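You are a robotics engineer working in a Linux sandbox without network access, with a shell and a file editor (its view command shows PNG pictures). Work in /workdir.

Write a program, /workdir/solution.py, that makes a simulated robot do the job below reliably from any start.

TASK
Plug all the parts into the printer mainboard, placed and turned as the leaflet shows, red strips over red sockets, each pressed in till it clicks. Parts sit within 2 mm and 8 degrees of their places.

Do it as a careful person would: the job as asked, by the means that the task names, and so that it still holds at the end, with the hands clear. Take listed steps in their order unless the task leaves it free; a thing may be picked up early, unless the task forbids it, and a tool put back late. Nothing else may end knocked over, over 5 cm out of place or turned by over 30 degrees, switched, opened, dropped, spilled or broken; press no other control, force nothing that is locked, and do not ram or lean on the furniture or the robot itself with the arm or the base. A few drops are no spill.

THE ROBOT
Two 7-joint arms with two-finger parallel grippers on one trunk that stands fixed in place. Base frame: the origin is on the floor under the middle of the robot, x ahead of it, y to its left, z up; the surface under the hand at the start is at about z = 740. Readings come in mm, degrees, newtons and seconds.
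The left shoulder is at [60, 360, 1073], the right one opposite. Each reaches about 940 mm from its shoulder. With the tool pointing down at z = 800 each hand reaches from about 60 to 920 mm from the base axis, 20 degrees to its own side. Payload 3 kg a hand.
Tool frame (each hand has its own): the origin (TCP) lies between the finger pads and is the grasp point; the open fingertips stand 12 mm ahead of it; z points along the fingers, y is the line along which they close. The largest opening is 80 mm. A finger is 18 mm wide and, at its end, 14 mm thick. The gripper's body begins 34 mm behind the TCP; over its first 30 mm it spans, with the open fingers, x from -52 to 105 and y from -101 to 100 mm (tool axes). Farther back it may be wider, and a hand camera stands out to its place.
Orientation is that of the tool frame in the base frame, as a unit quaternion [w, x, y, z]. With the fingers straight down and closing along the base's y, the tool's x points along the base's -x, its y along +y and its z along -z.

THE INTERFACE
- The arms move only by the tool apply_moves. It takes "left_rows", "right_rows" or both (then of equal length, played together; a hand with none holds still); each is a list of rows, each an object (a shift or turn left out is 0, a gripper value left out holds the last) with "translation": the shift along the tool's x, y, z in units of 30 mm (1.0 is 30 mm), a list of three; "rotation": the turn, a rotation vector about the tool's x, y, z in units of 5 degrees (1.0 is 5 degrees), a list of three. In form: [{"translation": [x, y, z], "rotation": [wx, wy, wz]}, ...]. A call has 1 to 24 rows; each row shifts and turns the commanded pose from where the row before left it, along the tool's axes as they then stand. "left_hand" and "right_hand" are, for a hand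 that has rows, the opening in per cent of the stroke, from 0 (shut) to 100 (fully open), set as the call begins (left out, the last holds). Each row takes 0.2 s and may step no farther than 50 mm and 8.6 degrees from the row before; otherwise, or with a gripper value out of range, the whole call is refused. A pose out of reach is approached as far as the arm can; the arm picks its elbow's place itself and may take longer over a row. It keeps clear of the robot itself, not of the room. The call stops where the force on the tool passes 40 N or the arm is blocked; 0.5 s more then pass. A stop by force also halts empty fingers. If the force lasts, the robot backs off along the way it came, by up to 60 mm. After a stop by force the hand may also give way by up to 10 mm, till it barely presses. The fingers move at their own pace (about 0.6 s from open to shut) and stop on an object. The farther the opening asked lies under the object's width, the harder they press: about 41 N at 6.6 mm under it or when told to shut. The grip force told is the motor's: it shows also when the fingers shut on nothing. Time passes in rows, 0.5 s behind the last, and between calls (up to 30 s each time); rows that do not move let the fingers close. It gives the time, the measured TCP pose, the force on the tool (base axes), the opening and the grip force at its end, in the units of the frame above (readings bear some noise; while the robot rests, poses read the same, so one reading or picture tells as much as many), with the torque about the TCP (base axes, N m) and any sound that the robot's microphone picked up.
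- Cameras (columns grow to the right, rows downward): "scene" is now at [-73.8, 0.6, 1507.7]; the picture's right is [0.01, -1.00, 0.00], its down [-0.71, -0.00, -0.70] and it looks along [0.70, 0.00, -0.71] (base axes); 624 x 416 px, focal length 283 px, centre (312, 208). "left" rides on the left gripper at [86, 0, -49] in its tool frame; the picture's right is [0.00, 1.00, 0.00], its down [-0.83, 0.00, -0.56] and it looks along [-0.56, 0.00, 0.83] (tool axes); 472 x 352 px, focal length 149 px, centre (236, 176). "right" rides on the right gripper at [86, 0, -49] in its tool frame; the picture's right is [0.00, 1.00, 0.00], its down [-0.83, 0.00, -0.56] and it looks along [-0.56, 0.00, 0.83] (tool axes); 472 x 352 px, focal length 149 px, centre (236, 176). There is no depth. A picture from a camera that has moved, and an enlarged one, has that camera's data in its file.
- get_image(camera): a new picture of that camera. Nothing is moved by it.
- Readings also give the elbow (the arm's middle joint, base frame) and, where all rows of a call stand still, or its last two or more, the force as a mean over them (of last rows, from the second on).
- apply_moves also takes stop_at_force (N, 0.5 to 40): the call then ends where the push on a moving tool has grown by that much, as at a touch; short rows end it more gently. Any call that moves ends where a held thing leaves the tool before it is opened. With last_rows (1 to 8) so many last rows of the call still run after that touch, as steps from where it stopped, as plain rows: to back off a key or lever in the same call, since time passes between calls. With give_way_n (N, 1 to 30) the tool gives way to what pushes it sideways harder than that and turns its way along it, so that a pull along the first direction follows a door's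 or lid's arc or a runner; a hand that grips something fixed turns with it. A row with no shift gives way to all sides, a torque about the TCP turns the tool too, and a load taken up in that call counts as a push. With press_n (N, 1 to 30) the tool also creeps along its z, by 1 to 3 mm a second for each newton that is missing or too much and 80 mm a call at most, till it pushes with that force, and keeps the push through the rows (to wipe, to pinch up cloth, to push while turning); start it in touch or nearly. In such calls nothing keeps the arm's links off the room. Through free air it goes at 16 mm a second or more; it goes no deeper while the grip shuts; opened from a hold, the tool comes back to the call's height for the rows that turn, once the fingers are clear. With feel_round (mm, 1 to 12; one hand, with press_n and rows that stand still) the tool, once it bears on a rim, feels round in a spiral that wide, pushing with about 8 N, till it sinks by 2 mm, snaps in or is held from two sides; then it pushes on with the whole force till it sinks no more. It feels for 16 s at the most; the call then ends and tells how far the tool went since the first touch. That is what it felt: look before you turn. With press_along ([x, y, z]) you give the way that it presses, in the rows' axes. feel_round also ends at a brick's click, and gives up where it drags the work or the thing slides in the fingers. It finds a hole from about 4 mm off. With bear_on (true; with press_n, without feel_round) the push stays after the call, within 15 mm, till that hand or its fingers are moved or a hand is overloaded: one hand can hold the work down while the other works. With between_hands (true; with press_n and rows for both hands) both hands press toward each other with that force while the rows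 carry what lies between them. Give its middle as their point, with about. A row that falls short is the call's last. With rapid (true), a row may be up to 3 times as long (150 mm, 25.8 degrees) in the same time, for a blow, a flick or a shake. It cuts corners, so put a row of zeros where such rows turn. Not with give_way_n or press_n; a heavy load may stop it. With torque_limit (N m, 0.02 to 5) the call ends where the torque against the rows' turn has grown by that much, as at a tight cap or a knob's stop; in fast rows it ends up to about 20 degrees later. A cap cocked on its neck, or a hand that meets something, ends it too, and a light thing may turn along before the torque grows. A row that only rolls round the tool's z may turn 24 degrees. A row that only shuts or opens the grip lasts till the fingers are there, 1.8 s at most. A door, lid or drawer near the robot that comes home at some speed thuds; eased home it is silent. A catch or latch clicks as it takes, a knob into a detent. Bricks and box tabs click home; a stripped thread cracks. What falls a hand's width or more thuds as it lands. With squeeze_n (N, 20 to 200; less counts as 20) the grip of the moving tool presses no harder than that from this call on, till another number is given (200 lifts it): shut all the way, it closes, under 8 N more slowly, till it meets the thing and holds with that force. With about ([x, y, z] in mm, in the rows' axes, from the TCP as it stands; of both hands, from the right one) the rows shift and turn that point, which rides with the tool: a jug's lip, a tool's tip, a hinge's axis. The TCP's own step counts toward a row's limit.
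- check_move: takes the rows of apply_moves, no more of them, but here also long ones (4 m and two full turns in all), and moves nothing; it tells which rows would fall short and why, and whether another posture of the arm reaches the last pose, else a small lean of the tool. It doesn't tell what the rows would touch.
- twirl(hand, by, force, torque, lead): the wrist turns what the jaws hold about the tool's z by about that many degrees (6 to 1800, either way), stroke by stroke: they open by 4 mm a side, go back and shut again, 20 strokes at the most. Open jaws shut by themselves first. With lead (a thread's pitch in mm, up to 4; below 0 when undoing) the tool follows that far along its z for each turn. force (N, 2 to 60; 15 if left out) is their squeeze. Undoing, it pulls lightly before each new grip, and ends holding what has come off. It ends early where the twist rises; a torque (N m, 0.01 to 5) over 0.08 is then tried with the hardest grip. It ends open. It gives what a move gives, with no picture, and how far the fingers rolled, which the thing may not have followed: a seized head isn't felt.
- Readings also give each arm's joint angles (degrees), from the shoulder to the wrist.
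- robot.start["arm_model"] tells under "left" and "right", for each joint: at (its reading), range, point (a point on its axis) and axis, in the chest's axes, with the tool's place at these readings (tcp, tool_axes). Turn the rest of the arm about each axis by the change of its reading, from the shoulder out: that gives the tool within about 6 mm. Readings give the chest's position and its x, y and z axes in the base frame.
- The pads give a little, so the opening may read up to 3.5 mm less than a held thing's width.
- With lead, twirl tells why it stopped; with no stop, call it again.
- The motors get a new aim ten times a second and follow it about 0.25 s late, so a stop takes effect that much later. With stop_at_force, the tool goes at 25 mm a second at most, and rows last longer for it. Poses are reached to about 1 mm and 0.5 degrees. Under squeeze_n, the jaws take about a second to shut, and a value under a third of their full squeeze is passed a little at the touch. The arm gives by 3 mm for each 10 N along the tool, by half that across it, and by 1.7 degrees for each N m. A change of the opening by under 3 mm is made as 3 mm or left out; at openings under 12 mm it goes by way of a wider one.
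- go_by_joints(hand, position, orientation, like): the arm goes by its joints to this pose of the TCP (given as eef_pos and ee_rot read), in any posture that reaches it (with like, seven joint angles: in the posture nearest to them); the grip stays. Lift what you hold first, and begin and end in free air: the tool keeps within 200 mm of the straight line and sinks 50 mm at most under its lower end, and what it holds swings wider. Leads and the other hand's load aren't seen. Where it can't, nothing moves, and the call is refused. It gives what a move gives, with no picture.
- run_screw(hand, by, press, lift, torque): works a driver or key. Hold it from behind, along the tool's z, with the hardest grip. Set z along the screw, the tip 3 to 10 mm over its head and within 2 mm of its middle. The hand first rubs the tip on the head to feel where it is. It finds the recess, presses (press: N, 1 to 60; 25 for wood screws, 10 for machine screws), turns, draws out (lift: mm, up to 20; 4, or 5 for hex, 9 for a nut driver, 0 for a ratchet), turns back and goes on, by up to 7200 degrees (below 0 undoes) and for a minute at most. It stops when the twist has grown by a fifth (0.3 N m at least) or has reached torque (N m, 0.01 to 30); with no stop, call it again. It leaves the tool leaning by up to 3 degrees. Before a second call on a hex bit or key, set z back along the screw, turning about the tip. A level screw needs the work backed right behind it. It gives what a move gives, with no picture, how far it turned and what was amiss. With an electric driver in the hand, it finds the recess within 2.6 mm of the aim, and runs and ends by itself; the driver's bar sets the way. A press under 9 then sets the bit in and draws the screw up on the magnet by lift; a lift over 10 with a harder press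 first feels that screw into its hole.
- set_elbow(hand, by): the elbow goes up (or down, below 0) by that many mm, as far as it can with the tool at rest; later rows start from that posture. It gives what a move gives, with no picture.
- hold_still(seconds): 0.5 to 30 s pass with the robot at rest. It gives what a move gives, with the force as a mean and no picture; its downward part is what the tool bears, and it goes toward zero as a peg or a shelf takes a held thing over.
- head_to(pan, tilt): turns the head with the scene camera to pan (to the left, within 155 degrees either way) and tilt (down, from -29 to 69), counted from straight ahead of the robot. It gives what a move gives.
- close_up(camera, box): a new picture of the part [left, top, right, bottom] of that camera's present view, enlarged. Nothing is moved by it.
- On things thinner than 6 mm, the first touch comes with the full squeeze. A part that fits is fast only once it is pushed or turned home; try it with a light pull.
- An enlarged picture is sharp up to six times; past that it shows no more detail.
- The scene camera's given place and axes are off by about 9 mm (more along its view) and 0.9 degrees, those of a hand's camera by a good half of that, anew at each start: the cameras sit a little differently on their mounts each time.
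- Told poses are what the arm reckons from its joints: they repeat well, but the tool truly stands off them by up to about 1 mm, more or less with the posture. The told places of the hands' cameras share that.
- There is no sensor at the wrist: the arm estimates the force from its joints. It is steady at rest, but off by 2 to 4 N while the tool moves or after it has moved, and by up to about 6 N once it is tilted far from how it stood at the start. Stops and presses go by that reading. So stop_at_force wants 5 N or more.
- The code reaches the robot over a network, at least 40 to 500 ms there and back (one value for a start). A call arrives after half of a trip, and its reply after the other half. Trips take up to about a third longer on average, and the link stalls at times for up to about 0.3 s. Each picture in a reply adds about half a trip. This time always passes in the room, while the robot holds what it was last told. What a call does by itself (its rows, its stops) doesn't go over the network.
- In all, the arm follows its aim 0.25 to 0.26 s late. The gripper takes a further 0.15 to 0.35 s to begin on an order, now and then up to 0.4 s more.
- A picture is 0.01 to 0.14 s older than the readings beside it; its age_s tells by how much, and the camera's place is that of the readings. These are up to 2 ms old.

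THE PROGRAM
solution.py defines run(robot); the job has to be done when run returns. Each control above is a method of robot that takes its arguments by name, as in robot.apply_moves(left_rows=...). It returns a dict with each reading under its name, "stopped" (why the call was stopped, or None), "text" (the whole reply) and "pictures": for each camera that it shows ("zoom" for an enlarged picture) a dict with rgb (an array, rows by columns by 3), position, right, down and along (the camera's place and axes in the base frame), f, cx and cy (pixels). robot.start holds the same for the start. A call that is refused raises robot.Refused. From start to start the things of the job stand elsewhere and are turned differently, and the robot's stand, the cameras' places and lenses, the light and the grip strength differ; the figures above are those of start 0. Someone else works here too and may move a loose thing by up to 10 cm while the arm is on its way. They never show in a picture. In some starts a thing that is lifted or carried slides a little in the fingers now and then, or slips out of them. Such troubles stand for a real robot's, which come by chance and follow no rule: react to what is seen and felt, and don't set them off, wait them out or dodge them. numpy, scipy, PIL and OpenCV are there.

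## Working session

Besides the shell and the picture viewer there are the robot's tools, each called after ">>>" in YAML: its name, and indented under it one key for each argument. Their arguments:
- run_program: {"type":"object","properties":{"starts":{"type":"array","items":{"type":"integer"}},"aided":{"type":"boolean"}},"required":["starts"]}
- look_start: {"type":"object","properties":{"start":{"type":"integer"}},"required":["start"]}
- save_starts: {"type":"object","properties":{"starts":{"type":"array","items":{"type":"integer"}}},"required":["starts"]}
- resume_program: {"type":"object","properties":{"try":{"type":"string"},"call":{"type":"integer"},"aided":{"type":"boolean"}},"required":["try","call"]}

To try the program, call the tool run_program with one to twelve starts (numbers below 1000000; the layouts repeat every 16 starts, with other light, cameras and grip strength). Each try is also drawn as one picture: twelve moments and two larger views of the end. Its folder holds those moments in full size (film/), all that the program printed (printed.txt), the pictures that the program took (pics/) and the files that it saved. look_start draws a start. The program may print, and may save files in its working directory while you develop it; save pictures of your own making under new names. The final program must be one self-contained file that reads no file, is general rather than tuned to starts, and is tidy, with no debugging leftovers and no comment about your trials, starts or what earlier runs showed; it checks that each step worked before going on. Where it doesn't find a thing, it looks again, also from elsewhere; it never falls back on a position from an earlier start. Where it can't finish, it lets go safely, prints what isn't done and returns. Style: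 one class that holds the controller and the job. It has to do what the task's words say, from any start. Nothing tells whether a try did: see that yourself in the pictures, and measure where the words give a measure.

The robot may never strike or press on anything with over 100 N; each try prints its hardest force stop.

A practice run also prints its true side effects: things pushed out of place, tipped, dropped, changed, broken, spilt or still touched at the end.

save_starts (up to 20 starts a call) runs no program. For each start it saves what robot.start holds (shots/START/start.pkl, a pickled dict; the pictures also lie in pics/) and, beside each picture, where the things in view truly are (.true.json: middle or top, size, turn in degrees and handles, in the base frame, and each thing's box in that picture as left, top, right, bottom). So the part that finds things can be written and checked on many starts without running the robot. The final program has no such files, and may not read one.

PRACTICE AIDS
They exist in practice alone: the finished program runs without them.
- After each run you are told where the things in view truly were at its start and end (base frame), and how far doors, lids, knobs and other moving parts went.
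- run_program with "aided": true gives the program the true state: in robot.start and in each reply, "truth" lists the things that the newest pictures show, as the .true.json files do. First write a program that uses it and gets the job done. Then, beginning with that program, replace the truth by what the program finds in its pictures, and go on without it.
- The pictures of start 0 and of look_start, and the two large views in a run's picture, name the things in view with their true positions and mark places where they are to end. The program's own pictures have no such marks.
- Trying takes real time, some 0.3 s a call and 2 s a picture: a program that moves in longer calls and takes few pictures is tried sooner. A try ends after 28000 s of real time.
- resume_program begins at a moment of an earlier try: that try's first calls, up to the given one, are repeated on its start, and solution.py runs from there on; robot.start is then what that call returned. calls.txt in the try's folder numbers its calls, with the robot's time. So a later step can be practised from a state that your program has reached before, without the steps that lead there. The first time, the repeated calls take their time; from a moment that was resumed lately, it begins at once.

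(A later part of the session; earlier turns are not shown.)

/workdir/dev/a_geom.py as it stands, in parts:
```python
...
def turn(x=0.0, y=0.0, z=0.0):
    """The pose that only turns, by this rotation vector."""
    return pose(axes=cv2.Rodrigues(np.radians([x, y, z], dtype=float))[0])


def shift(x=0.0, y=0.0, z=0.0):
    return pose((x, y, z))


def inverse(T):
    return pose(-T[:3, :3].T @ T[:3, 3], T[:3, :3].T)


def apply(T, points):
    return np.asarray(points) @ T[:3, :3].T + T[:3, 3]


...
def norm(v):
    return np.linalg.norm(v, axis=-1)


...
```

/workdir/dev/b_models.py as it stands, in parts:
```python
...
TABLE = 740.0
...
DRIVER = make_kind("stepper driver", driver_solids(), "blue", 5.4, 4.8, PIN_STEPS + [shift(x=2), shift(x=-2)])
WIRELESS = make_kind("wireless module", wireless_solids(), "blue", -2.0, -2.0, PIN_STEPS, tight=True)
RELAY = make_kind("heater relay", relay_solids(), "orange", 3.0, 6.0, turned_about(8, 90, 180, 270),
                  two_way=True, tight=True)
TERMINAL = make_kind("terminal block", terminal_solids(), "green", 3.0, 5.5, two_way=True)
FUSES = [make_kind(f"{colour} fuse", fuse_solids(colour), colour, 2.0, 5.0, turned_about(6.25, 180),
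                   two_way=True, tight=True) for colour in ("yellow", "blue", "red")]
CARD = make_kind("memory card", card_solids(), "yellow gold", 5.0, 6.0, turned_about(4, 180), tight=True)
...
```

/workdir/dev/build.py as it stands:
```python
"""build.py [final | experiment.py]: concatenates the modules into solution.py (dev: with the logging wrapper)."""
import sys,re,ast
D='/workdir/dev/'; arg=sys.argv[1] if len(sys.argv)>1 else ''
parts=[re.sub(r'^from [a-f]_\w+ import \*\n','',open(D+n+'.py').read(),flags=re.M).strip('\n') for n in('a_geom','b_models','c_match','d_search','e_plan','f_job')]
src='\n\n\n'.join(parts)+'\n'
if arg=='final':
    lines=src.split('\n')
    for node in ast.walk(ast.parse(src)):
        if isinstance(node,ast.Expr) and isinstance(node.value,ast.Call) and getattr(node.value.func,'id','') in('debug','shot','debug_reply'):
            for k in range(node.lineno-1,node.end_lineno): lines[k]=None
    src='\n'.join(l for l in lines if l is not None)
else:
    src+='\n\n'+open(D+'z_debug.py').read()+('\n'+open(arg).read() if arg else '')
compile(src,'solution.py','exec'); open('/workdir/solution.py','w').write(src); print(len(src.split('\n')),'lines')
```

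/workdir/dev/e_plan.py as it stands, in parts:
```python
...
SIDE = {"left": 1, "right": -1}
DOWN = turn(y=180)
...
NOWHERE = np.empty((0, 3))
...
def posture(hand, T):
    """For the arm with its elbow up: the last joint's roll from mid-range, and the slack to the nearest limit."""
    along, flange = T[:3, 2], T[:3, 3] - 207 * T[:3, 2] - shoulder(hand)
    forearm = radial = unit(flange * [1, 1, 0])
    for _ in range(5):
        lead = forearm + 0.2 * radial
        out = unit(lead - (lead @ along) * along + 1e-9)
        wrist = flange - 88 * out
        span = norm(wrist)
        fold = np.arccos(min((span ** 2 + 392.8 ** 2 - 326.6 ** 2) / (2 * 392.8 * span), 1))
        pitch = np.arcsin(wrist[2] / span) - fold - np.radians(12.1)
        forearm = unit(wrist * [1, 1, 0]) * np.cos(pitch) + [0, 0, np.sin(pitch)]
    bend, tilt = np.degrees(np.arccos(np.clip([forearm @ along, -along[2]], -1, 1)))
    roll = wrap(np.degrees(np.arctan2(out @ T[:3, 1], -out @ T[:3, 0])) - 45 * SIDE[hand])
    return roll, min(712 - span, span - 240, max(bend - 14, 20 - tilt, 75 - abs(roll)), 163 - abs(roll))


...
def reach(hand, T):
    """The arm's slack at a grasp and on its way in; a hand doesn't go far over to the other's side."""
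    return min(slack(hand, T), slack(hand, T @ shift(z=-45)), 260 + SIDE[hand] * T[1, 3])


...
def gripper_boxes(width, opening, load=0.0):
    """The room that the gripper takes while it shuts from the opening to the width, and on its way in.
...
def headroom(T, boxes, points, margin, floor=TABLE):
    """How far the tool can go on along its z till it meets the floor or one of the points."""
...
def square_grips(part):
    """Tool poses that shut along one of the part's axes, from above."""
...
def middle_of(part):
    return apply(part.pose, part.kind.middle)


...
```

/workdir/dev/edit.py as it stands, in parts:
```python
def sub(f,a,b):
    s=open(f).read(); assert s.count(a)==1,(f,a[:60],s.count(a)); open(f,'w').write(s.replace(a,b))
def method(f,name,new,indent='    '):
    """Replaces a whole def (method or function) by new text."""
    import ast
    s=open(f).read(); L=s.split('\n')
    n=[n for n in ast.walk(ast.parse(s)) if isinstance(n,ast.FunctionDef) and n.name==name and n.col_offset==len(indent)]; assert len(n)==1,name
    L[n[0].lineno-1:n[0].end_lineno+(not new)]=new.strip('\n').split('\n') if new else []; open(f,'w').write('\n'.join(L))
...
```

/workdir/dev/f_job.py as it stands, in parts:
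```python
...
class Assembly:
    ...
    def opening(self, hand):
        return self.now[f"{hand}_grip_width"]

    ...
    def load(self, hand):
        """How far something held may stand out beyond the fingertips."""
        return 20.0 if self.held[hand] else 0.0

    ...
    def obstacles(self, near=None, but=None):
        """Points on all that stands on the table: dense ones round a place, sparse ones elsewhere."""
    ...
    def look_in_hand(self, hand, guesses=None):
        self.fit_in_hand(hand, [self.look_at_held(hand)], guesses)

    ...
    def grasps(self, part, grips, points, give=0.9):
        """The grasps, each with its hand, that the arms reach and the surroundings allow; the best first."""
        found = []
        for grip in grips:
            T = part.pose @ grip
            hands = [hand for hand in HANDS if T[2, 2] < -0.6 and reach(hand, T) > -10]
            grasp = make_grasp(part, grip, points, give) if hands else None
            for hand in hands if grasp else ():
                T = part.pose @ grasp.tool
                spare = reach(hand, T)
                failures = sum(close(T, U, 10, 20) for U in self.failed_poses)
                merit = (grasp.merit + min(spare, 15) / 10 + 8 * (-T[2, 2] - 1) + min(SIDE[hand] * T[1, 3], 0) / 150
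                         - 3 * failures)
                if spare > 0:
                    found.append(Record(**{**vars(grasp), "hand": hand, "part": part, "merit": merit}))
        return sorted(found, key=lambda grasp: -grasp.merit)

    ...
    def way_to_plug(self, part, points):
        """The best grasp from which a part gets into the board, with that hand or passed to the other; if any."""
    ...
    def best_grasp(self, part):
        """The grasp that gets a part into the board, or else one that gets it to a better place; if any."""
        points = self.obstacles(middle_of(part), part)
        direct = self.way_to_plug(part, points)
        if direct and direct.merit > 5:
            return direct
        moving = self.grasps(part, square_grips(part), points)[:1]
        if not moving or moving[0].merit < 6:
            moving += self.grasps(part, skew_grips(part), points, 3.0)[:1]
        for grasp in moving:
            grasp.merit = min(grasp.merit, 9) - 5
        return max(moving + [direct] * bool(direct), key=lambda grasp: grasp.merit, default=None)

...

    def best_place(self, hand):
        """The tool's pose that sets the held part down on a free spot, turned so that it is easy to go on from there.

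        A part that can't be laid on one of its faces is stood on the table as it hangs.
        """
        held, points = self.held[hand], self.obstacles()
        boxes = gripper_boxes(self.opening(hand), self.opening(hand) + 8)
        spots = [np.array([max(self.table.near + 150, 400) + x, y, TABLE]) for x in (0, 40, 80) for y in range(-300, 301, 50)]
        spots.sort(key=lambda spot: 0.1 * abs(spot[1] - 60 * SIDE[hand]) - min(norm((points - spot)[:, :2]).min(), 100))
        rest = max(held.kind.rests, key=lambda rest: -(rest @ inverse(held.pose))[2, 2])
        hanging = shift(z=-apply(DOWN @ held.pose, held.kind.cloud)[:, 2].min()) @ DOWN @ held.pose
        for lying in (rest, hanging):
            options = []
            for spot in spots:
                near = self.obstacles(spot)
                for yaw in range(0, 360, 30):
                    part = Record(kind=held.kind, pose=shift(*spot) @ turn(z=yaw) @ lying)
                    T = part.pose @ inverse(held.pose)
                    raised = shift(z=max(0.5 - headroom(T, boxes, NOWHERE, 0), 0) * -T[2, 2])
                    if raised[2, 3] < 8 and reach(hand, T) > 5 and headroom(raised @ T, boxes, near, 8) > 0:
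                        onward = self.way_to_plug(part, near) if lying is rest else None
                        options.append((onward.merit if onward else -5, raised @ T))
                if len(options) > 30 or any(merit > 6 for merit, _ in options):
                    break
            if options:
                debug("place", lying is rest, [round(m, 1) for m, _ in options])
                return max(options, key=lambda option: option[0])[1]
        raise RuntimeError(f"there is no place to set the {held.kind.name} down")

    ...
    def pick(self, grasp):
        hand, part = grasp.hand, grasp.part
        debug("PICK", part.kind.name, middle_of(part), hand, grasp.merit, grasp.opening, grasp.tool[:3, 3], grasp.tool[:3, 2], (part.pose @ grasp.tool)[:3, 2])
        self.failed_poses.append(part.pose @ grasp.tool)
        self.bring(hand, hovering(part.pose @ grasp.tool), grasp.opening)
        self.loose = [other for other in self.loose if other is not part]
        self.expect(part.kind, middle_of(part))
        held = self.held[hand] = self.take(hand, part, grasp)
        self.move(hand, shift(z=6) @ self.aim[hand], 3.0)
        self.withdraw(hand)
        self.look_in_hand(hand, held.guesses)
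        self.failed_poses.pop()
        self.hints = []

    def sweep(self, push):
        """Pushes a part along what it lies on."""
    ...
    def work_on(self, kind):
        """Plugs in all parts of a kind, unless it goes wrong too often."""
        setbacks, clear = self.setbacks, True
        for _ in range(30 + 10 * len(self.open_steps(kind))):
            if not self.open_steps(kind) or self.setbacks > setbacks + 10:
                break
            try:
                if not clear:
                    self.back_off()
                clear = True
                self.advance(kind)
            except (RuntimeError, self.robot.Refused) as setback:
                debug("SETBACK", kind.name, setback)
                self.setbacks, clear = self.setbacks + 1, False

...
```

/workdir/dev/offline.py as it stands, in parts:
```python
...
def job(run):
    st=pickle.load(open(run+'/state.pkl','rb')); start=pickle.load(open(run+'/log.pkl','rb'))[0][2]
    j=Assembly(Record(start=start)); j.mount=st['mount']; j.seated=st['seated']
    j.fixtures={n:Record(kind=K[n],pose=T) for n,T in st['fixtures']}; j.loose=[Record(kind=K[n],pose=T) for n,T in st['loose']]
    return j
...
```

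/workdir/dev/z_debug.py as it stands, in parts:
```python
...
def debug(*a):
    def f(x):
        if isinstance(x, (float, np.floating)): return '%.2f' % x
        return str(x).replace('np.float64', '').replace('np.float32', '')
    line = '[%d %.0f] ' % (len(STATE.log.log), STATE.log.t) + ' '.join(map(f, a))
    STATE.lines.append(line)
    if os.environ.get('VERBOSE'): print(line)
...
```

```bash
cd /workdir; cat dev/b_models.py
```

```text
from a_geom import *
# ---------------------------------------------------------------- the things of the job
# A part's origin is where it rests on its socket, with the pins toward -z. In the board,
# all axes agree: x runs to the right of the leaflet's view from above, y to its top.

TABLE = 740.0


def pin_rows(pitch, top):
    solids = []
    for colour, x in (("red", -pitch / 2), ("black", pitch / 2)):
        solids += [(colour, box(2.2, 20.3, (0, 2.5)) + [x, 0, 0]), (colour, box(2.7, 20.3, (top, 4.4)) + [x, 0, 0])]
        solids += [("gold", box(0.66, 0.66, (-6, 0)) + [x, 2.54 * k - 8.89, 0]) for k in range(8)]
    return solids


def driver_solids():
    fins = [("blue", box(1.0, 14.0, (6.6, 16.5)) + [1.98 * k, 0, 0]) for k in range(-2, 3)]
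    return pin_rows(12.7, 4.1) + fins + [("grey", box(15.3, 20.4, (2.5, 4.1))), ("blue", box(8.92, 14.0, (4.1, 6.6)))]


def wireless_solids():
    shield = box(15.3, 18.3, (4.0, 7.15), 0.4) + [0, -4.1, 0]
    return pin_rows(22.86, 4.0) + [("blue", box(26.0, 34.0, (2.5, 4.0))), ("grey", shield)]


def relay_solids():
    pins = [("metal", box(0.67, 2.6, (-5.8, 0)) + [x, y, 0]) for x in (-5, 5) for y in (-5.6, 5.6)]
    return [("orange", box(15.5, 20.05, (0, 15.9), 0.68))] + pins


def terminal_solids():
    solids = [("green", box(20.42, 13.12, (0, 16.15), 0.8)), ("green", box(18.0, 7.03, (-7.9, 0.6), 0.58))]
    ring = [(1.68 * np.cos(a), y, 10.1 + 1.68 * np.sin(a)) for a in np.radians(range(22, 360, 45)) for y in (-7.3, 7.3)]
    for x in (-7.6, -2.53, 2.53, 7.6):
        solids += [("metal mark", np.array(ring) + [x, 0, 0]), ("black mark", box(3.2, 4.8, (16.15, 16.25)) + [x, 0, 0])]
    return solids


def fuse_solids(colour):
    blades = [("metal", box(5.2, 0.55, (-6.45, 0)) + [x, 0, 0]) for x in (-4.7, 4.7)]
    return [(colour, box(18.7, 4.55, (0, 11.0), 0.58)), (colour, box(19.3, 5.5, (10.5, 12.5), 0.46))] + blades


def card_solids():
    outline = [(-12, 20), (12, 20), (12, -8), (8, -12), (-12, -12)]
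    contacts = [("gold mark", box(1.8, (1.07, 1.12), (-11.1, -5.8)) + [2.29 * k - 9.6, 0, 0]) for k in range(8)]
    return [("black", np.array([(x, y, z) for x, z in outline for y in (-1.07, 1.07)])),
            ("yellow mark", box(20.2, (-1.12, -1.07), (0.5, 18.1)))] + contacts


def resting_poses(solids):
    """The poses in which a thing lies stably on the level z = 0."""
    volumes = [ConvexHull(corners).volume for _, corners in solids]
    centre = np.average([corners.mean(0) for _, corners in solids], 0, volumes)
    corners = np.vstack([corners for _, corners in solids])
    rests = []
    for plane in np.unique(ConvexHull(corners).equations.round(4) + 0.0, axis=0):
        T = pose((0, 0, -plane[3]), Rotation.align_vectors([[0, 0, -1]], [plane[:3]])[0].as_matrix())
        feet = apply(T, corners) - apply(T, centre) * [1, 1, 0]
        if ConvexHull(feet[feet[:, 2] < 0.05, :2]).equations[:, 2].max() < -1.5:
            rests.append(T)
    return rests


def make_kind(name, solids, colours, tips, split, twins=(), two_way=False, tight=False):
    """A kind of part, which is spotted by one of its colours.

    The plugging hand's fingertips come down to the height tips; a hand that passes it on holds it below the
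    height split. Moved by one of its twins, it looks much the same. A tight one meets its socket's springs at
    the mouth, any other only near its seat.
    """
    shape, solids = make_shape(solids), [solid for solid in solids if "mark" not in solid[0]]
    low, high = shape.corners.min(0), shape.corners.max(0)
    return Record(name=name, shape=shape, whole=shape, colours=colours.split(), tips=tips, split=split, tight=tight,
                  ways=(0, 180) if two_way else (0,), twins=list(twins) + [turn(z=180)] * (not two_way),
                  rests=resting_poses(solids), middle=(low + high) / 2, pins=-low[2], top=high[2],
                  cloud=point_cloud(solids, 0.8))


def turned_about(height, *angles):
    return [shift(z=height) @ turn(y=angle) @ shift(z=-height) for angle in angles]


PIN_STEPS = [shift(y=2.54), shift(y=-2.54)]
DRIVER = make_kind("stepper driver", driver_solids(), "blue", 5.4, 4.8, PIN_STEPS + [shift(x=2), shift(x=-2)])
WIRELESS = make_kind("wireless module", wireless_solids(), "blue", -2.0, -2.0, PIN_STEPS, tight=True)
RELAY = make_kind("heater relay", relay_solids(), "orange", 3.0, 6.0, turned_about(8, 90, 180, 270),
                  two_way=True, tight=True)
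TERMINAL = make_kind("terminal block", terminal_solids(), "green", 3.0, 5.5, two_way=True)
FUSES = [make_kind(f"{colour} fuse", fuse_solids(colour), colour, 2.0, 5.0, turned_about(6.25, 180),
                   two_way=True, tight=True) for colour in ("yellow", "blue", "red")]
CARD = make_kind("memory card", card_solids(), "yellow gold", 5.0, 6.0, turned_about(4, 180), tight=True)
KINDS = [DRIVER, WIRELESS, RELAY, TERMINAL, *FUSES, CARD]

# The leaflet's steps in their order: which kind of part goes where on the board.
STEPS = [(DRIVER, (x, 34, 20.2)) for x in (-42, -13, 16, 45, 74)]
STEPS += [(WIRELESS, (68, -26, 20.2)), (RELAY, (-2, -6, 19.8)), (TERMINAL, (-75, 34, 21.8)), (TERMINAL, (-75, -2, 21.8))]
STEPS += [(fuse, (x, -40, 20.9)) for fuse, x in zip(FUSES, (-75, -41, -7))] + [(CARD, (30, -44, 24.0))]


def sockets(kind, at, floor, wall, colours):
    """The sockets for a kind of part, each a block with a dark slot in its top."""
    rows, slot = {DRIVER.name: ((-6.35, 6.35), (2.8, 20.5)), WIRELESS.name: ((-11.43, 11.43), (2.8, 20.5)),
                  RELAY.name: ((-5, 5), (2.85, 15.9)), TERMINAL.name: ((0,), (19.85, 8.8)),
                  CARD.name: ((0,), (25.8, 3.9))}.get(kind.name, ((0,), (16.4, 2.85)))
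    solids = []
    for x, colour in zip(rows, colours):
        place = [at[0] + x, at[1], 0]
        solids += [(colour, box(slot[0] + 2 * wall, slot[1] + 2 * wall, (floor, at[2])) + place),
                   (f"black slot in {colour}", box(*slot, (at[2], at[2] + 0.01)) + place)]
    return solids


def walls(length, width, height):
    return [("grey wall", corners + offset) for side in (-1, 1) for corners, offset in (
        (box(3.8, width, (0, height)), [side * (length - 3.8) / 2, 0, 0]),
        (box(length - 7.6, 3.8, (0, height)), [0, side * (width - 3.8) / 2, 0]))]


def make_fixture(name, solids, plain, holders=(), spacing=1.5):
    """A thing that stands on the table; its plain solids have no edges that are worth fitting."""
    *half, floor = plain[0][1].max(0) if holders else (0, 0, 0)
    return Record(name=name, shape=make_shape(solids), whole=make_shape(solids + plain, 0.1), holders=holders,
                  half=np.array(half), floor=floor,
                  cloud=point_cloud([s for s in solids + plain if "slot" not in s[0]], spacing))


def make_board():
    solids = walls(195.7, 125.7, 13.7) + [("black", box(13.9, 13.9, (12, 13.4)) + [30, -8, 0])]
    solids += [("black", box(6.45, 9.05, (12, 13.9)) + [x, -8, 0]) for x in (-49, -38, -27)]
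    for kind, at in STEPS:
        colours = {RELAY.name: ["grey white"] * 2, TERMINAL.name: ["green"], CARD.name: ["grey metal"]}
        if any(kind is fuse for fuse in FUSES):
            solids += sockets(kind, at, 12, 2.0, ["black holder"])
        else:
            solids += sockets(kind, at, 12, 1.22, colours.get(kind.name, ["red", "black"]))
        if kind is DRIVER:
            solids.append(("grey white", box(12.1, 5.1, (12, 17.4)) + [at[0], 52.5, 0]))
    return make_fixture("mainboard", solids, [("board", box(188.1, 118.1, (0, 12)))], STEPS)


def make_tray(name, holders):
    solids = walls(200, 160, 8.7)
    for kind, at in holders:
        solids += sockets(kind, at, 4, 2.6, ["grey holder"] * 2)
    return make_fixture(name, solids, [("grey floor", box(192.4, 152.4, (0, 4)))], holders)


def make_leaflet():
    def sheet(outline, front, back):
        return apply(shift(z=5) @ turn(x=-30), [(u, y, v) for u, v in outline for y in (front, back)])

    paper = [("grey", sheet(itertools.product((-210, 210), (0, 298)), 0, 8))]
    dark = [[(72, 11), (72, 80), (179, 80), (179, 11)], [(-88, 33), (-70, 87), (37, 65), (18, 11)],
            [(-197, 204), (-183, 242), (-105, 226), (-116, 187)]]
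    pale = [[(-200, 28), (-200, 74), (-103, 65), (-118, 10)], [(-70, 100), (-52, 161), (200, 161), (200, 96)],
            [(-100, 195), (-83, 244), (200, 238), (200, 182)]]
    stand = [("grey", box(420, (0, 193), (0, 3)))]
    leaflet = make_fixture("leaflet", paper + [("dark", sheet(outline, -0.1, 0)) for outline in dark],
                           [("pale", sheet(outline, -0.1, 0)) for outline in pale], spacing=6.0)
    leaflet.cloud = point_cloud(stand + [("", sheet(itertools.product((-212, 212), (0, 301)), -2, 10))], 6.0)
    return leaflet


BOARD, LEAFLET = make_board(), make_leaflet()
DRIVER_TRAY = make_tray("driver tray", [(WIRELESS if (x, y) == (62, -38) else DRIVER, (x, y, 12.4))
                                        for x in (-62, 0, 62) for y in (-38, 38)])
FUSE_TRAY = make_tray("fuse tray", [(TERMINAL, (-62, 45, 14.4)), (TERMINAL, (0, 45, 14.4)), (RELAY, (62, 45, 12.4)),
                                    (FUSES[0], (-62, -40, 13)), (FUSES[1], (-31, 2, 13)), (FUSES[2], (0, -40, 13)),
                                    (CARD, (62, -40, 16))])


def finger_solids(opening):
    """The two fingers as the cameras see them, in the tool's frame."""
    outlines = [("black", [(0, -5.6), (0, 9.75), (9.37, 9.75), (9.37, -5.6)]),
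                ("grey", [(9.37, -5.6), (9.37, 9.75), (14.2, 9.75), (14.4, -5.6)]),
                ("grey", [(8.1, -5.6), (14.4, -5.6), (26.9, -22), (18.6, -22)])]
    return [(colour, np.array([(x, side * (y + opening / 2), z) for x in (-8.9, 8.9) for y, z in outline]))
            for colour, outline in outlines for side in (-1, 1)]
```

```bash
cd /workdir; cat > /tmp/a.py <<'E'
import pickle,numpy as np
L=pickle.load(open('runs/016_start56/log.pkl','rb'))
for k in (415,416,428,433,436,437,438,440,450,464):
    n,a,o=L[k]; print(k,n,o.get('right_eef_pos'),o.get('right_joint angles'),o.get('right_elbow'),o.get('left_eef_pos'),o.get('left_elbow'))
print(L[440][2]['text'][:1200])
m=L[0][2]['arm_model']['right']
print([j['range'] for j in m['joints']] if 'joints' in m else m)
E
python3 /tmp/a.py | cut -c1-400 | head -60; python3 dev/brief.py runs/016_start56 646 800 | grep -E 'PUT|PICK|PLUG|SEATED|place|PASS' | head
```

```text
415 set_elbow [618.2, -72.0, 802.7] [37.1, 37.0, -10.1, 108.5, 11.8, 35.8, 110.3] [272.3, -218.1, 1275.9] [540.2, 520.0, 910.0] [181.0, 384.0, 1375.1]
416 close_up None None None None None
428 close_up None None None None None
433 apply_moves [618.2, -71.0, 778.1] [25.9, 39.6, 1.3, 107.8, -0.1, 33.0, 118.0] [296.9, -241.9, 1264.1] [518.5, 51.5, 910.5] [178.0, 288.0, 1369.0]
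436 apply_moves [618.2, -71.0, 778.1] [25.9, 39.6, 1.3, 107.8, -0.1, 33.0, 118.0] [296.9, -241.9, 1264.1] [518.5, 51.6, 910.5] [178.0, 288.0, 1369.0]
437 apply_moves [618.2, -71.0, 778.1] [25.9, 39.6, 1.3, 107.8, -0.1, 33.0, 118.0] [296.9, -241.9, 1264.1] [518.5, 51.6, 910.5] [178.0, 288.0, 1369.0]
438 apply_moves [618.2, -71.1, 776.6] [25.9, 39.7, 1.3, 107.7, -0.1, 32.9, 118.0] [298.1, -241.9, 1263.0] [518.6, 51.5, 910.5] [178.0, 288.0, 1369.0]
440 apply_moves [618.3, -71.2, 775.4] [25.9, 39.9, 1.3, 107.7, -0.1, 32.8, 118.0] [298.1, -241.9, 1263.0] [518.5, 51.5, 910.5] [178.0, 288.0, 1369.0]
450 apply_moves [618.3, -71.2, 775.4] [25.9, 39.9, 1.3, 107.7, -0.1, 32.8, 118.0] [298.1, -241.9, 1263.0] [518.5, 51.5, 910.5] [178.0, 288.0, 1369.0]
464 apply_moves [618.3, -71.2, 775.4] [25.9, 39.9, 1.3, 107.7, -0.1, 32.8, 118.0] [298.1, -241.9, 1263.0] [518.5, 51.5, 910.5] [178.0, 288.0, 1369.0]
time: 572.6
left_eef_pos: [518.5, 51.5, 910.5]
left_ee_rot: [0.16, 0.351, 0.92, -0.072]
left_wrist_force: [-0.1, 2.0, -2.3]
left_wrist_torque: [-0.23, -0.14, 0.06]
left_grip_width: 79.4
left_grasp_force: 0.0
left_joint angles: [26.5, 10.6, 8.2, 139.7, 12.3, 10.2, -19.2]
left_elbow: [178.0, 288.0, 1369.0]
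right_eef_pos: [618.3, -71.2, 775.4]
right_ee_rot: [-0.007, 0.713, 0.702, -0.001]
right_wrist_force: [0.7, -2.2, -0.1]
right_wrist_torque: [0.0, -0.06, -0.07]
right_grip_width: 32.9
right_grasp_force: 29.5
right_joint angles: [25.9, 39.9, 1.3, 107.7, -0.1, 32.8, 118.0]
right_elbow: [298.1, -241.9, 1263.0]
right joints allow a turn about the tool's z of: [0.0, -360.0]
chest position: [0.1, 0.1, 1073.1]
chest axes: [[1.0, 0.0, 0.0], [0.0, 1.0, 0.0], [0.0, 0.0, 1.0]]
head pan, tilt: [1.0, 46.2]
{'at': [9.73, -14.51, 7.04, 136.14, 2.08, 58.3, 15.46], 'range': [[-164.0, 164.0], [-99.0, 99.0], [-164.0, 164.0], [6.0, 174.0], [-164.0, 164.0], [-33.0, 179.0], [-209.0, 119.0]], 'point': [[60.0, -360.0, 0.0], [60.0, -360.0, 0.0], [-18.1, -373.4, 305.9], [58.4, -350.0, 326.4], [414.2, -248.6, 194.7], [414.2, -248.6, 194.7], [499.0, -225.1, 87.7]], 'axis': [[0.0, 0.0, 1.0], [-0.169, 0.9856, 0.0], 
[702 801] place True [(12.2), (12.2), (11.5), (10.8), (12.2), (12.2), (12.2), (12.2), (12.2), (12.2), (12.2)]
[702 801] PUT DOWN wireless module [440.37 -49.99 754.65] [ 0.01 0. -1. ]
[732 858] PICK wireless module [440.05 -49.85 746.58] right 12.24 42.00 [ 0. 0. 10.] [-0. 0. -1.] [-0. -0. -1.]
[745 877] PLUG wireless module right 5 0 20
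[778 909] SEATED wireless module [-0.68 0.3 0.22] [0.06 0.09 0.02]
[778 909] PICK heater relay [741.5 299.27 753.28] left 11.44 28.08 [-7.45 0.02 -3.9 ] [0.96 0. 0.28] [-0.11 0.04 -0.99]
[792 933] PASS heater relay left 0.00 [-0. -0.8 -0.6]
```

```bash
cd /workdir; python3 dev/brief.py runs/016_start58 201 300 | grep -v -E 'refit|elbow' | head -40; echo; python3 dev/brief.py runs/016_start62 344 430 | grep -v -E 'refit|elbow' | head -40
```

```text
[201 261] again stepper driver 0.64 250.87 [ 0.07 0.54 -0.12] [ 0.45 -0.03 -0.15]
[201 261] SEATED stepper driver [-0.54 0.04 -0.12] [ 0. 0.45 -0.15]
[201 261] PICK stepper driver [582.69 -65.95 747.22] left 11.11 28.40 [ 3.85 0. -4.06] [-0.96 0. 0.28] [-0.01 -0.02 -1. ]
[204 269] again stepper driver 0.72 231.50 [-0.83 -0.2 -0.05] [-0.02 0.22 -0.15]
[210 278] approached [-0.32 0.14 -0.31]
[211 278] again stepper driver 0.67 181.35 [0.17 0.3 0.37] [-0.18 0.15 -0.09]
[213 280] gripped 20.10 20.40 30.10 [-3. 1.4 -1. ]
[216 284] in hand 1 stepper driver 0.62 20.10 [ 0.34 -0.02 0.46] [-0.18 4.32 0.37] along -0.04
[216 284] PASS stepper driver left -0.07 [ 0. -0.82 -0.57]
[219 289] in hand 1 stepper driver 0.52 20.10 [-1.85 -0.11 1.05] [0.08 0.19 0.19] along 2.12
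[221 292] again stepper driver 0.59 185.86 [ 0.85 2.09 -1. ] [-1.06 0.07 0.46]
[224 299] approached [-0.3 0.26 -0.12]
[225 299] again stepper driver 0.46 170.77 [-0.32 -0.88 1.85] [-1.57 0.2 0.06]
[227 301] gripped 13.20 14.00 30.30 [-2.1 -1.1 0.8]
[232 308] in hand 1 stepper driver 0.59 13.20 [-0.95 -0.03 0.5 ] [-0.06 -0.8 0.16] along 1.06
[232 308] PLUG stepper driver right 4 0 20
[240 319] side 0.57 [-0.75 -0.48 -0.2 ] [ 0.23 0.11 -0.14]
[240 319] in hand 2 stepper driver 0.56 13.20 [ 0.54 -0.01 -0.58] [ 0.04 -0.42 0.09] along -0.78
[244 322] side 0.56 [-0.98 -0.62 0.12] [ 0.11 -0.01 -0.19]
[244 322] in hand 2 stepper driver 0.53 13.20 [-0.99 0.01 0.88] [0.23 1.32 0.78] along 1.32
   push 9.1:0 6.6:0 6.4:2 6.4:4 6.4:7 6.4:8 6.4:12 6.1:13 6.1:15
[256 333] pushed False 6.10 [-4.6 -1.3 15.1]
[257 334] ERROR stepper driver [-1.46 1.23 6.2 ] (0, 0)
[260 334] side 0.54 [-1.05 -0.62 -0.03] [ 0.13 0.02 -0.16]
[260 334] in hand 2 stepper driver 0.53 13.20 [ 1.2 0.08 -1.02] [-0.06 0.19 -0.13] along -1.57
[260 334] OFFSET [-0.29 1.03 7.19]
[265 338] side 0.55 [-0.98 -0.43 -0.14] [ 0.07 -0.03 -0.19]
[265 338] in hand 2 stepper driver 0.54 13.20 [-0.18 -0.01 0.16] [-0.07 0.14 -0.05] along 0.23
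   push 9.2:0 7.2:1 6.9:3 6.9:5 6.9:8 6.8:10 6.8:12 6.7:14
[276 348] pushed False 6.70 [-1.9 0.2 14.1]
[277 350] ERROR stepper driver [0.26 1.48 6.59] (0, 0)
[281 350] side 0.54 [-1.02 -0.27 0.22] [ 0.15 0.1 -0.17]
[281 350] in hand 2 stepper driver 0.53 13.20 [ 0.18 0.06 -0.21] [-0.38 0.02 -0.11] along -0.27
[281 350] OFFSET [0.22 1.34 7. ]
[286 356] side 0.55 [-0.73 -0.69 0.16] [ 0.14 -0.04 -0.21]
[286 356] in hand 2 stepper driver 0.55 13.20 [-0.11 -0.02 0.1 ] [-0.1 0.04 -0.09] along 0.14

[344 500] again stepper driver 0.59 214.39 [-0.15 -0.25 -0.2 ] [-0.35 0.07 0.04]
[344 500] SEATED stepper driver [ 0.25 -0.15 -0.2 ] [-0.07 -0.35 0.04]
[344 500] PICK stepper driver [729.45 100.21 747.22] left 9.78 28.40 [ 4.93 -0. -4.1 ] [-1. 0. 0.] [ 0.23 0.12 -0.97]
[347 507] again stepper driver 0.70 201.38 [-0.54 -0.31 0.08] [-0.02 -0.1 0.47]
[352 517] approached [ 0.5 -0.67 -0.29]
[353 517] again stepper driver 0.64 148.06 [0.26 0.12 0.53] [-0.11 0.18 0.08]
[355 520] gripped 19.90 20.40 25.80 [0.5 0.2 3.8]
[358 524] in hand 1 stepper driver 0.57 20.20 [ 0.03 0.06 -0.04] [-0.05 -0.3 0.03] along -0.04
[358 524] PASS stepper driver left 0.00 [ 0. -0.7 -0.71]
[361 530] in hand 1 stepper driver 0.60 20.20 [ 0.22 -0.08 -0.08] [0.12 0.05 0.35] along -0.23
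[363 534] again stepper driver 0.66 234.89 [-0.54 1.16 -1.06] [-0.22 -0. 0.12]
[368 544] approached [-0.33 -0.48 -0.66]
[369 544] again stepper driver 0.62 48.01 [ 0. 0. -0.05] [-0.03 -0.01 0.01]
[371 547] gripped 13.20 14.00 25.60 [ 1.2 -0.2 2.1]
[376 555] in hand 1 stepper driver 0.61 13.20 [-0.09 0.04 -0.76] [-0.21 0.98 -0.26] along -0.36
[376 555] PLUG stepper driver right 4 0 20
[384 567] side 0.57 [ 0.06 -0.4 0.29] [0.05 0.14 0.28]
[384 567] in hand 2 stepper driver 0.56 13.20 [ 1.2 -0.18 -0.9 ] [0.04 1.24 0.79] along -1.51
[388 571] side 0.56 [-0.22 -0.34 0.16] [0.06 0.06 0.2 ]
[388 571] in hand 2 stepper driver 0.56 13.20 [ 0.98 0.1 -0.82] [ 0.33 -1.28 0.06] along -1.27
   push 9.2:0 7.1:2 7.1:3 7.1:7 7.0:9 7.0:12 7.0:14
[398 584] pushed False 6.97 [-2.1 -1.3 14.1]
[399 585] ERROR stepper driver [-0.6 0.28 6.87] (0, 0)
[402 585] side 0.53 [ 0.19 -0.76 0.44] [0.03 0.12 0.23]
[402 585] in hand 2 stepper driver 0.56 13.20 [ 0.08 -0.02 -0.07] [0.19 0.31 0.07] along -0.11
[402 585] OFFSET [-0.11 0.89 7.28]
[407 590] side 0.55 [ 0.31 -0.67 0.34] [0.04 0.08 0.25]
[407 590] in hand 2 stepper driver 0.54 13.20 [-0.24 -0. 0.15] [0.11 0.04 0.07] along 0.28
   push 9.0:0 7.8:0 7.2:2 7.2:4 7.2:8 7.2:9 7.2:13 7.1:15
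[416 601] pushed False 7.09 [-4.8 -1.9 14.9]
[417 602] ERROR stepper driver [-0.83 0.6 7. ] (0, 0)
[420 602] side 0.53 [ 0.01 -0.96 0.45] [0.01 0.11 0.21]
[420 602] in hand 2 stepper driver 0.57 13.20 [ 0.15 -0.01 -0.13] [0.16 0.45 0.05] along -0.20
[420 602] OFFSET [-0.35 0.28 7.27]
[425 608] side 0.55 [ 0.21 -0.79 0.61] [0.02 0.07 0.22]
[425 608] in hand 2 stepper driver 0.54 13.20 [-1.49 0.04 1.21] [0.21 0.03 0.06] along 1.91
```

```bash
cd /workdir/dev; cat edit.py; cat > /tmp/e.py <<'E'
from edit import *
sub('e_plan.py','163 - abs(roll))','160 - abs(roll))')
method('f_job.py','best_place','''    def places(self, hand, lying):
        """Free spots, the best first, each with the ways in which the hand can set its part down there, lying so."""
        held, points = self.held[hand], self.obstacles()
        boxes = gripper_boxes(self.opening(hand), self.opening(hand) + 8)
        spots = [np.array([max(self.table.near + 150, 400) + x, y, TABLE]) for x in (0, 40, 80) for y in range(-300, 301, 50)]
        spots.sort(key=lambda spot: 0.1 * abs(spot[1] - 60 * SIDE[hand]) - min(norm((points - spot)[:, :2]).min(), 100))
        for spot in spots:
            near = self.obstacles(spot)
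            for yaw in range(0, 360, 30):
                part = Record(kind=held.kind, pose=shift(*spot) @ turn(z=yaw) @ lying)
                T = part.pose @ inverse(held.pose)
                raised = shift(z=max(0.5 - headroom(T, boxes, NOWHERE, 0), 0) * -T[2, 2])
                if raised[2, 3] < 8 and reach(hand, T) > 5 and headroom(raised @ T, boxes, near, 8) > 0:
                    yield Record(tool=raised @ T, part=part, near=near)

    def best_place(self, hand):
        """The tool's pose that sets the held part down on a free spot, turned so that it is easy to go on from there.

        A part that can't be laid on one of its faces is stood on the table as it hangs.
        """
        held, options = self.held[hand], []
        downness = [-(rest @ inverse(held.pose))[2, 2] for rest in held.kind.rests]
        for k in np.argsort(downness)[::-1]:
            if downness[k] < 0.55 or any(merit > 6 for merit, _ in options):
                break
            for count, place in enumerate(itertools.islice(self.places(hand, held.kind.rests[k]), 36)):
                if count % 12 == 0 and any(merit > 6 for merit, _ in options):
                    break
                onward = self.way_to_plug(place.part, place.near)
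                options.append(((onward.merit if onward else -5) + downness[k] - 1, place.tool))
        hanging = shift(z=-apply(DOWN @ held.pose, held.kind.cloud)[:, 2].min()) @ DOWN @ held.pose
        options = options or [(0, place.tool) for place in itertools.islice(self.places(hand, hanging), 1)]
        debug("place", [round(m, 1) for m, _ in options])
        if not options:
            raise RuntimeError(f"there is no place to set the {held.kind.name} down")
        return max(options, key=lambda option: option[0])[1]
''')
sub('f_job.py','''            except (RuntimeError, self.robot.Refused) as setback:
                debug("SETBACK", kind.name, setback)''','''            except (RuntimeError, ValueError, self.robot.Refused) as setback:
                debug("SETBACK", kind.name, type(setback).__name__[:3], setback)''')
sub('f_job.py','''            except (RuntimeError, self.robot.Refused) as setback:
                debug("SETBACK", "finish", setback)''','''            except (RuntimeError, ValueError, self.robot.Refused) as setback:
                debug("SETBACK", "finish", type(setback).__name__[:3], setback)''')
E
PYTHONPATH=. python3 /tmp/e.py; cat t_plan.py offline.py
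```

```text
def sub(f,a,b):
    s=open(f).read(); assert s.count(a)==1,(f,a[:60],s.count(a)); open(f,'w').write(s.replace(a,b))
def method(f,name,new,indent='    '):
    """Replaces a whole def (method or function) by new text."""
    import ast
    s=open(f).read(); L=s.split('\n')
    n=[n for n in ast.walk(ast.parse(s)) if isinstance(n,ast.FunctionDef) and n.name==name and n.col_offset==len(indent)]; assert len(n)==1,name
    L[n[0].lineno-1:n[0].end_lineno+(not new)]=new.strip('\n').split('\n') if new else []; open(f,'w').write('\n'.join(L))
def func(f,name,new): method(f,name,new,'')
from tools import *
from offline import *
import time
j=job('../runs/015_start53'); j.seated={}; j.loose=[]
print(j.table)
for kind in [DRIVER,WIRELESS,RELAY,TERMINAL,FUSES[0],CARD]:
    for rest in kind.rests:
        out=[]
        for yaw in (10,100,190,280):
            part=Record(kind=kind,pose=shift(540,60,TABLE)@turn(z=yaw)@rest); j.loose=[part]
            g=j.way_to_plug(part,j.obstacles(middle_of(part),part)); out.append('%.1f'%g.merit if g else '-')
        print(kind.name[:8],rest[2,:3].round(1),' '.join(out),end=' | ')
    print()
j=job('../runs/015_start51')
part=Record(kind=FUSES[2],pose=None)
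for p in j.loose: print(p.kind.name,middle_of(p))
"""offline.job(RUN): an Assembly with the saved state of a run, for planning tests."""
import pickle
from f_job import *
import f_job
f_job.debug=lambda *a:None; f_job.shot=lambda *a:None
np.set_printoptions(precision=2,suppress=True,linewidth=200)
K={k.name:k for k in KINDS+[BOARD,LEAFLET,DRIVER_TRAY,FUSE_TRAY]}
def job(run):
    st=pickle.load(open(run+'/state.pkl','rb')); start=pickle.load(open(run+'/log.pkl','rb'))[0][2]
    j=Assembly(Record(start=start)); j.mount=st['mount']; j.seated=st['seated']
    j.fixtures={n:Record(kind=K[n],pose=T) for n,T in st['fixtures']}; j.loose=[Record(kind=K[n],pose=T) for n,T in st['loose']]
    return j
def view_at(j,L,k):
    """The view of the close_up call at index k of a log."""
    n,a,o=L[k]; hand=a['camera']; p=o['pictures']['zoom']
    r=[x[2] for x in L[:k] if hand+'_eef_pos' in x[2]][-1]
    tool=pose(r[hand+'_eef_pos'],(told_camera(p)@inverse(MOUNT))[:3,:3]); v=make_view(p,tool@j.mount[hand],j.fixtures["mainboard"].pose)
    v.tool,v.fingers=tool,(make_shape(finger_solids(r[hand+'_grip_width'])),tool); return v
```

```bash
cd /workdir/dev; cat > t_place.py <<'E'
from tools import *
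from offline import *
import time, f_job
j=job('../runs/016_start56'); j.seated={}; j.loose=[]
out=[]
f_job.debug=lambda *a: out.append(max(a[1],default=None)) if a[0]=='place' else None
for kind in [DRIVER,WIRELESS,RELAY,TERMINAL,FUSES[0],CARD]:
    for rest in kind.rests:
        part=Record(kind=kind,pose=shift(480,60,TABLE)@turn(z=100)@rest); j.loose=[part]
        pts=j.obstacles(middle_of(part),part)
        d=j.way_to_plug(part,pts)
        g=j.grasps(part,square_grips(part),pts)[:1]
        if not g: print(kind.name[:8],rest[2,:3].round(1),'no grasp'); continue
        g=g[0]; j.loose=[]; j.held[g.hand]=Record(kind=kind,pose=inverse(g.tool)); j.now={**j.now,g.hand+'_grip_width':g.width}
        t=time.time()
        try: T=j.best_place(g.hand); r='%.1f tilt %.2f'%(out[-1],T[2,2])
        except RuntimeError as e: r=str(e)
        print(kind.name[:8],rest[2,:3].round(1),'direct',d and round(d.merit,1),'after',r,'%.0fs'%(time.time()-t)); j.held[g.hand]=None
E
timeout 550 python3 t_place.py | head -50
```

```text
stepper  [ 1.   0.  -0.3] direct 11.5 after 11.5 tilt -1.00 1s
stepper  [ 0.   1.  -0.3] direct 11.5 after 11.5 tilt -1.00 0s
stepper  [0. 0. 1.] direct 14.1 after 16.0 tilt -0.98 0s
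stepper  [-0.  0. -1.] direct 11.0 after 11.0 tilt -0.98 1s
stepper  [-0.  -1.  -0.3] direct 11.5 after 11.5 tilt -1.00 0s
stepper  [-1.   0.  -0.3] direct 11.1 after 11.5 tilt -1.00 1s
wireless [0.  0.7 0.7] direct None after -5.0 tilt -1.00 1s
wireless [0. 0. 1.] direct None after 12.2 tilt -0.98 0s
wireless [-0.  0. -1.] direct 7.7 after 7.7 tilt -0.98 1s
heater r [1. 0. 0.] direct 11.2 after 11.2 tilt -1.00 1s
heater r [0. 1. 0.] direct 11.1 after 11.4 tilt -1.00 1s
heater r [0. 0. 1.] direct 16.0 after 16.0 tilt -1.00 0s
heater r [-0.  0. -1.] direct 11.1 after 11.1 tilt -1.00 1s
heater r [-0. -1.  0.] direct 11.2 after 11.4 tilt -1.00 1s
heater r [-1.  0.  0.] direct 10.8 after 11.2 tilt -1.00 1s
terminal [1. 0. 0.] direct 11.5 after 11.5 tilt -1.00 0s
terminal [0. 1. 0.] direct 11.5 after 11.5 tilt -1.00 0s
terminal [0. 0. 1.] direct 16.0 after 16.0 tilt -1.00 0s
terminal [-0.  0. -1.] direct 11.5 after 11.5 tilt -1.00 1s
terminal [-0. -1.  0.] direct 11.5 after 11.5 tilt -1.00 0s
terminal [-1.  0.  0.] direct 11.1 after 11.5 tilt -1.00 0s
yellow f [1. 0. 0.] direct 10.2 after 10.2 tilt -1.00 1s
yellow f [0. 1. 0.] direct 8.4 after 8.4 tilt -1.00 1s
yellow f [-0.  0. -1.] direct 10.2 after 10.2 tilt -1.00 1s
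yellow f [-0. -1.  0.] direct 8.4 after 8.4 tilt -1.00 1s
yellow f [-1.  0.  0.] direct 9.9 after 10.2 tilt -1.00 1s
memory c [0. 1. 0.] direct 7.6 after 7.7 tilt -1.00 0s
memory c [-0. -1.  0.] direct 7.8 after 7.8 tilt -1.00 0s
```

```bash
cd /workdir/dev; cat > /tmp/e.py <<'E'
from edit import *
sub('f_job.py','''"part": part, "merit": merit}))''','''"part": part, "merit": merit, "interim": False}))''')
sub('f_job.py','''            grasp.merit = min(grasp.merit, 9) - 5
''','''            grasp.merit, grasp.interim = min(grasp.merit, 9) - 5, True
''')
sub('f_job.py','''        self.look_in_hand(hand, held.guesses)
        self.failed_poses.pop()
        self.hints = []
''','''        self.look_in_hand(hand, held.guesses)
        self.hints = []
        if not grasp.interim:
            self.failed_poses.pop()
''')
E
PYTHONPATH=. python3 /tmp/e.py; cd ..; python3 dev/build.py
```

```text
1933 lines
```

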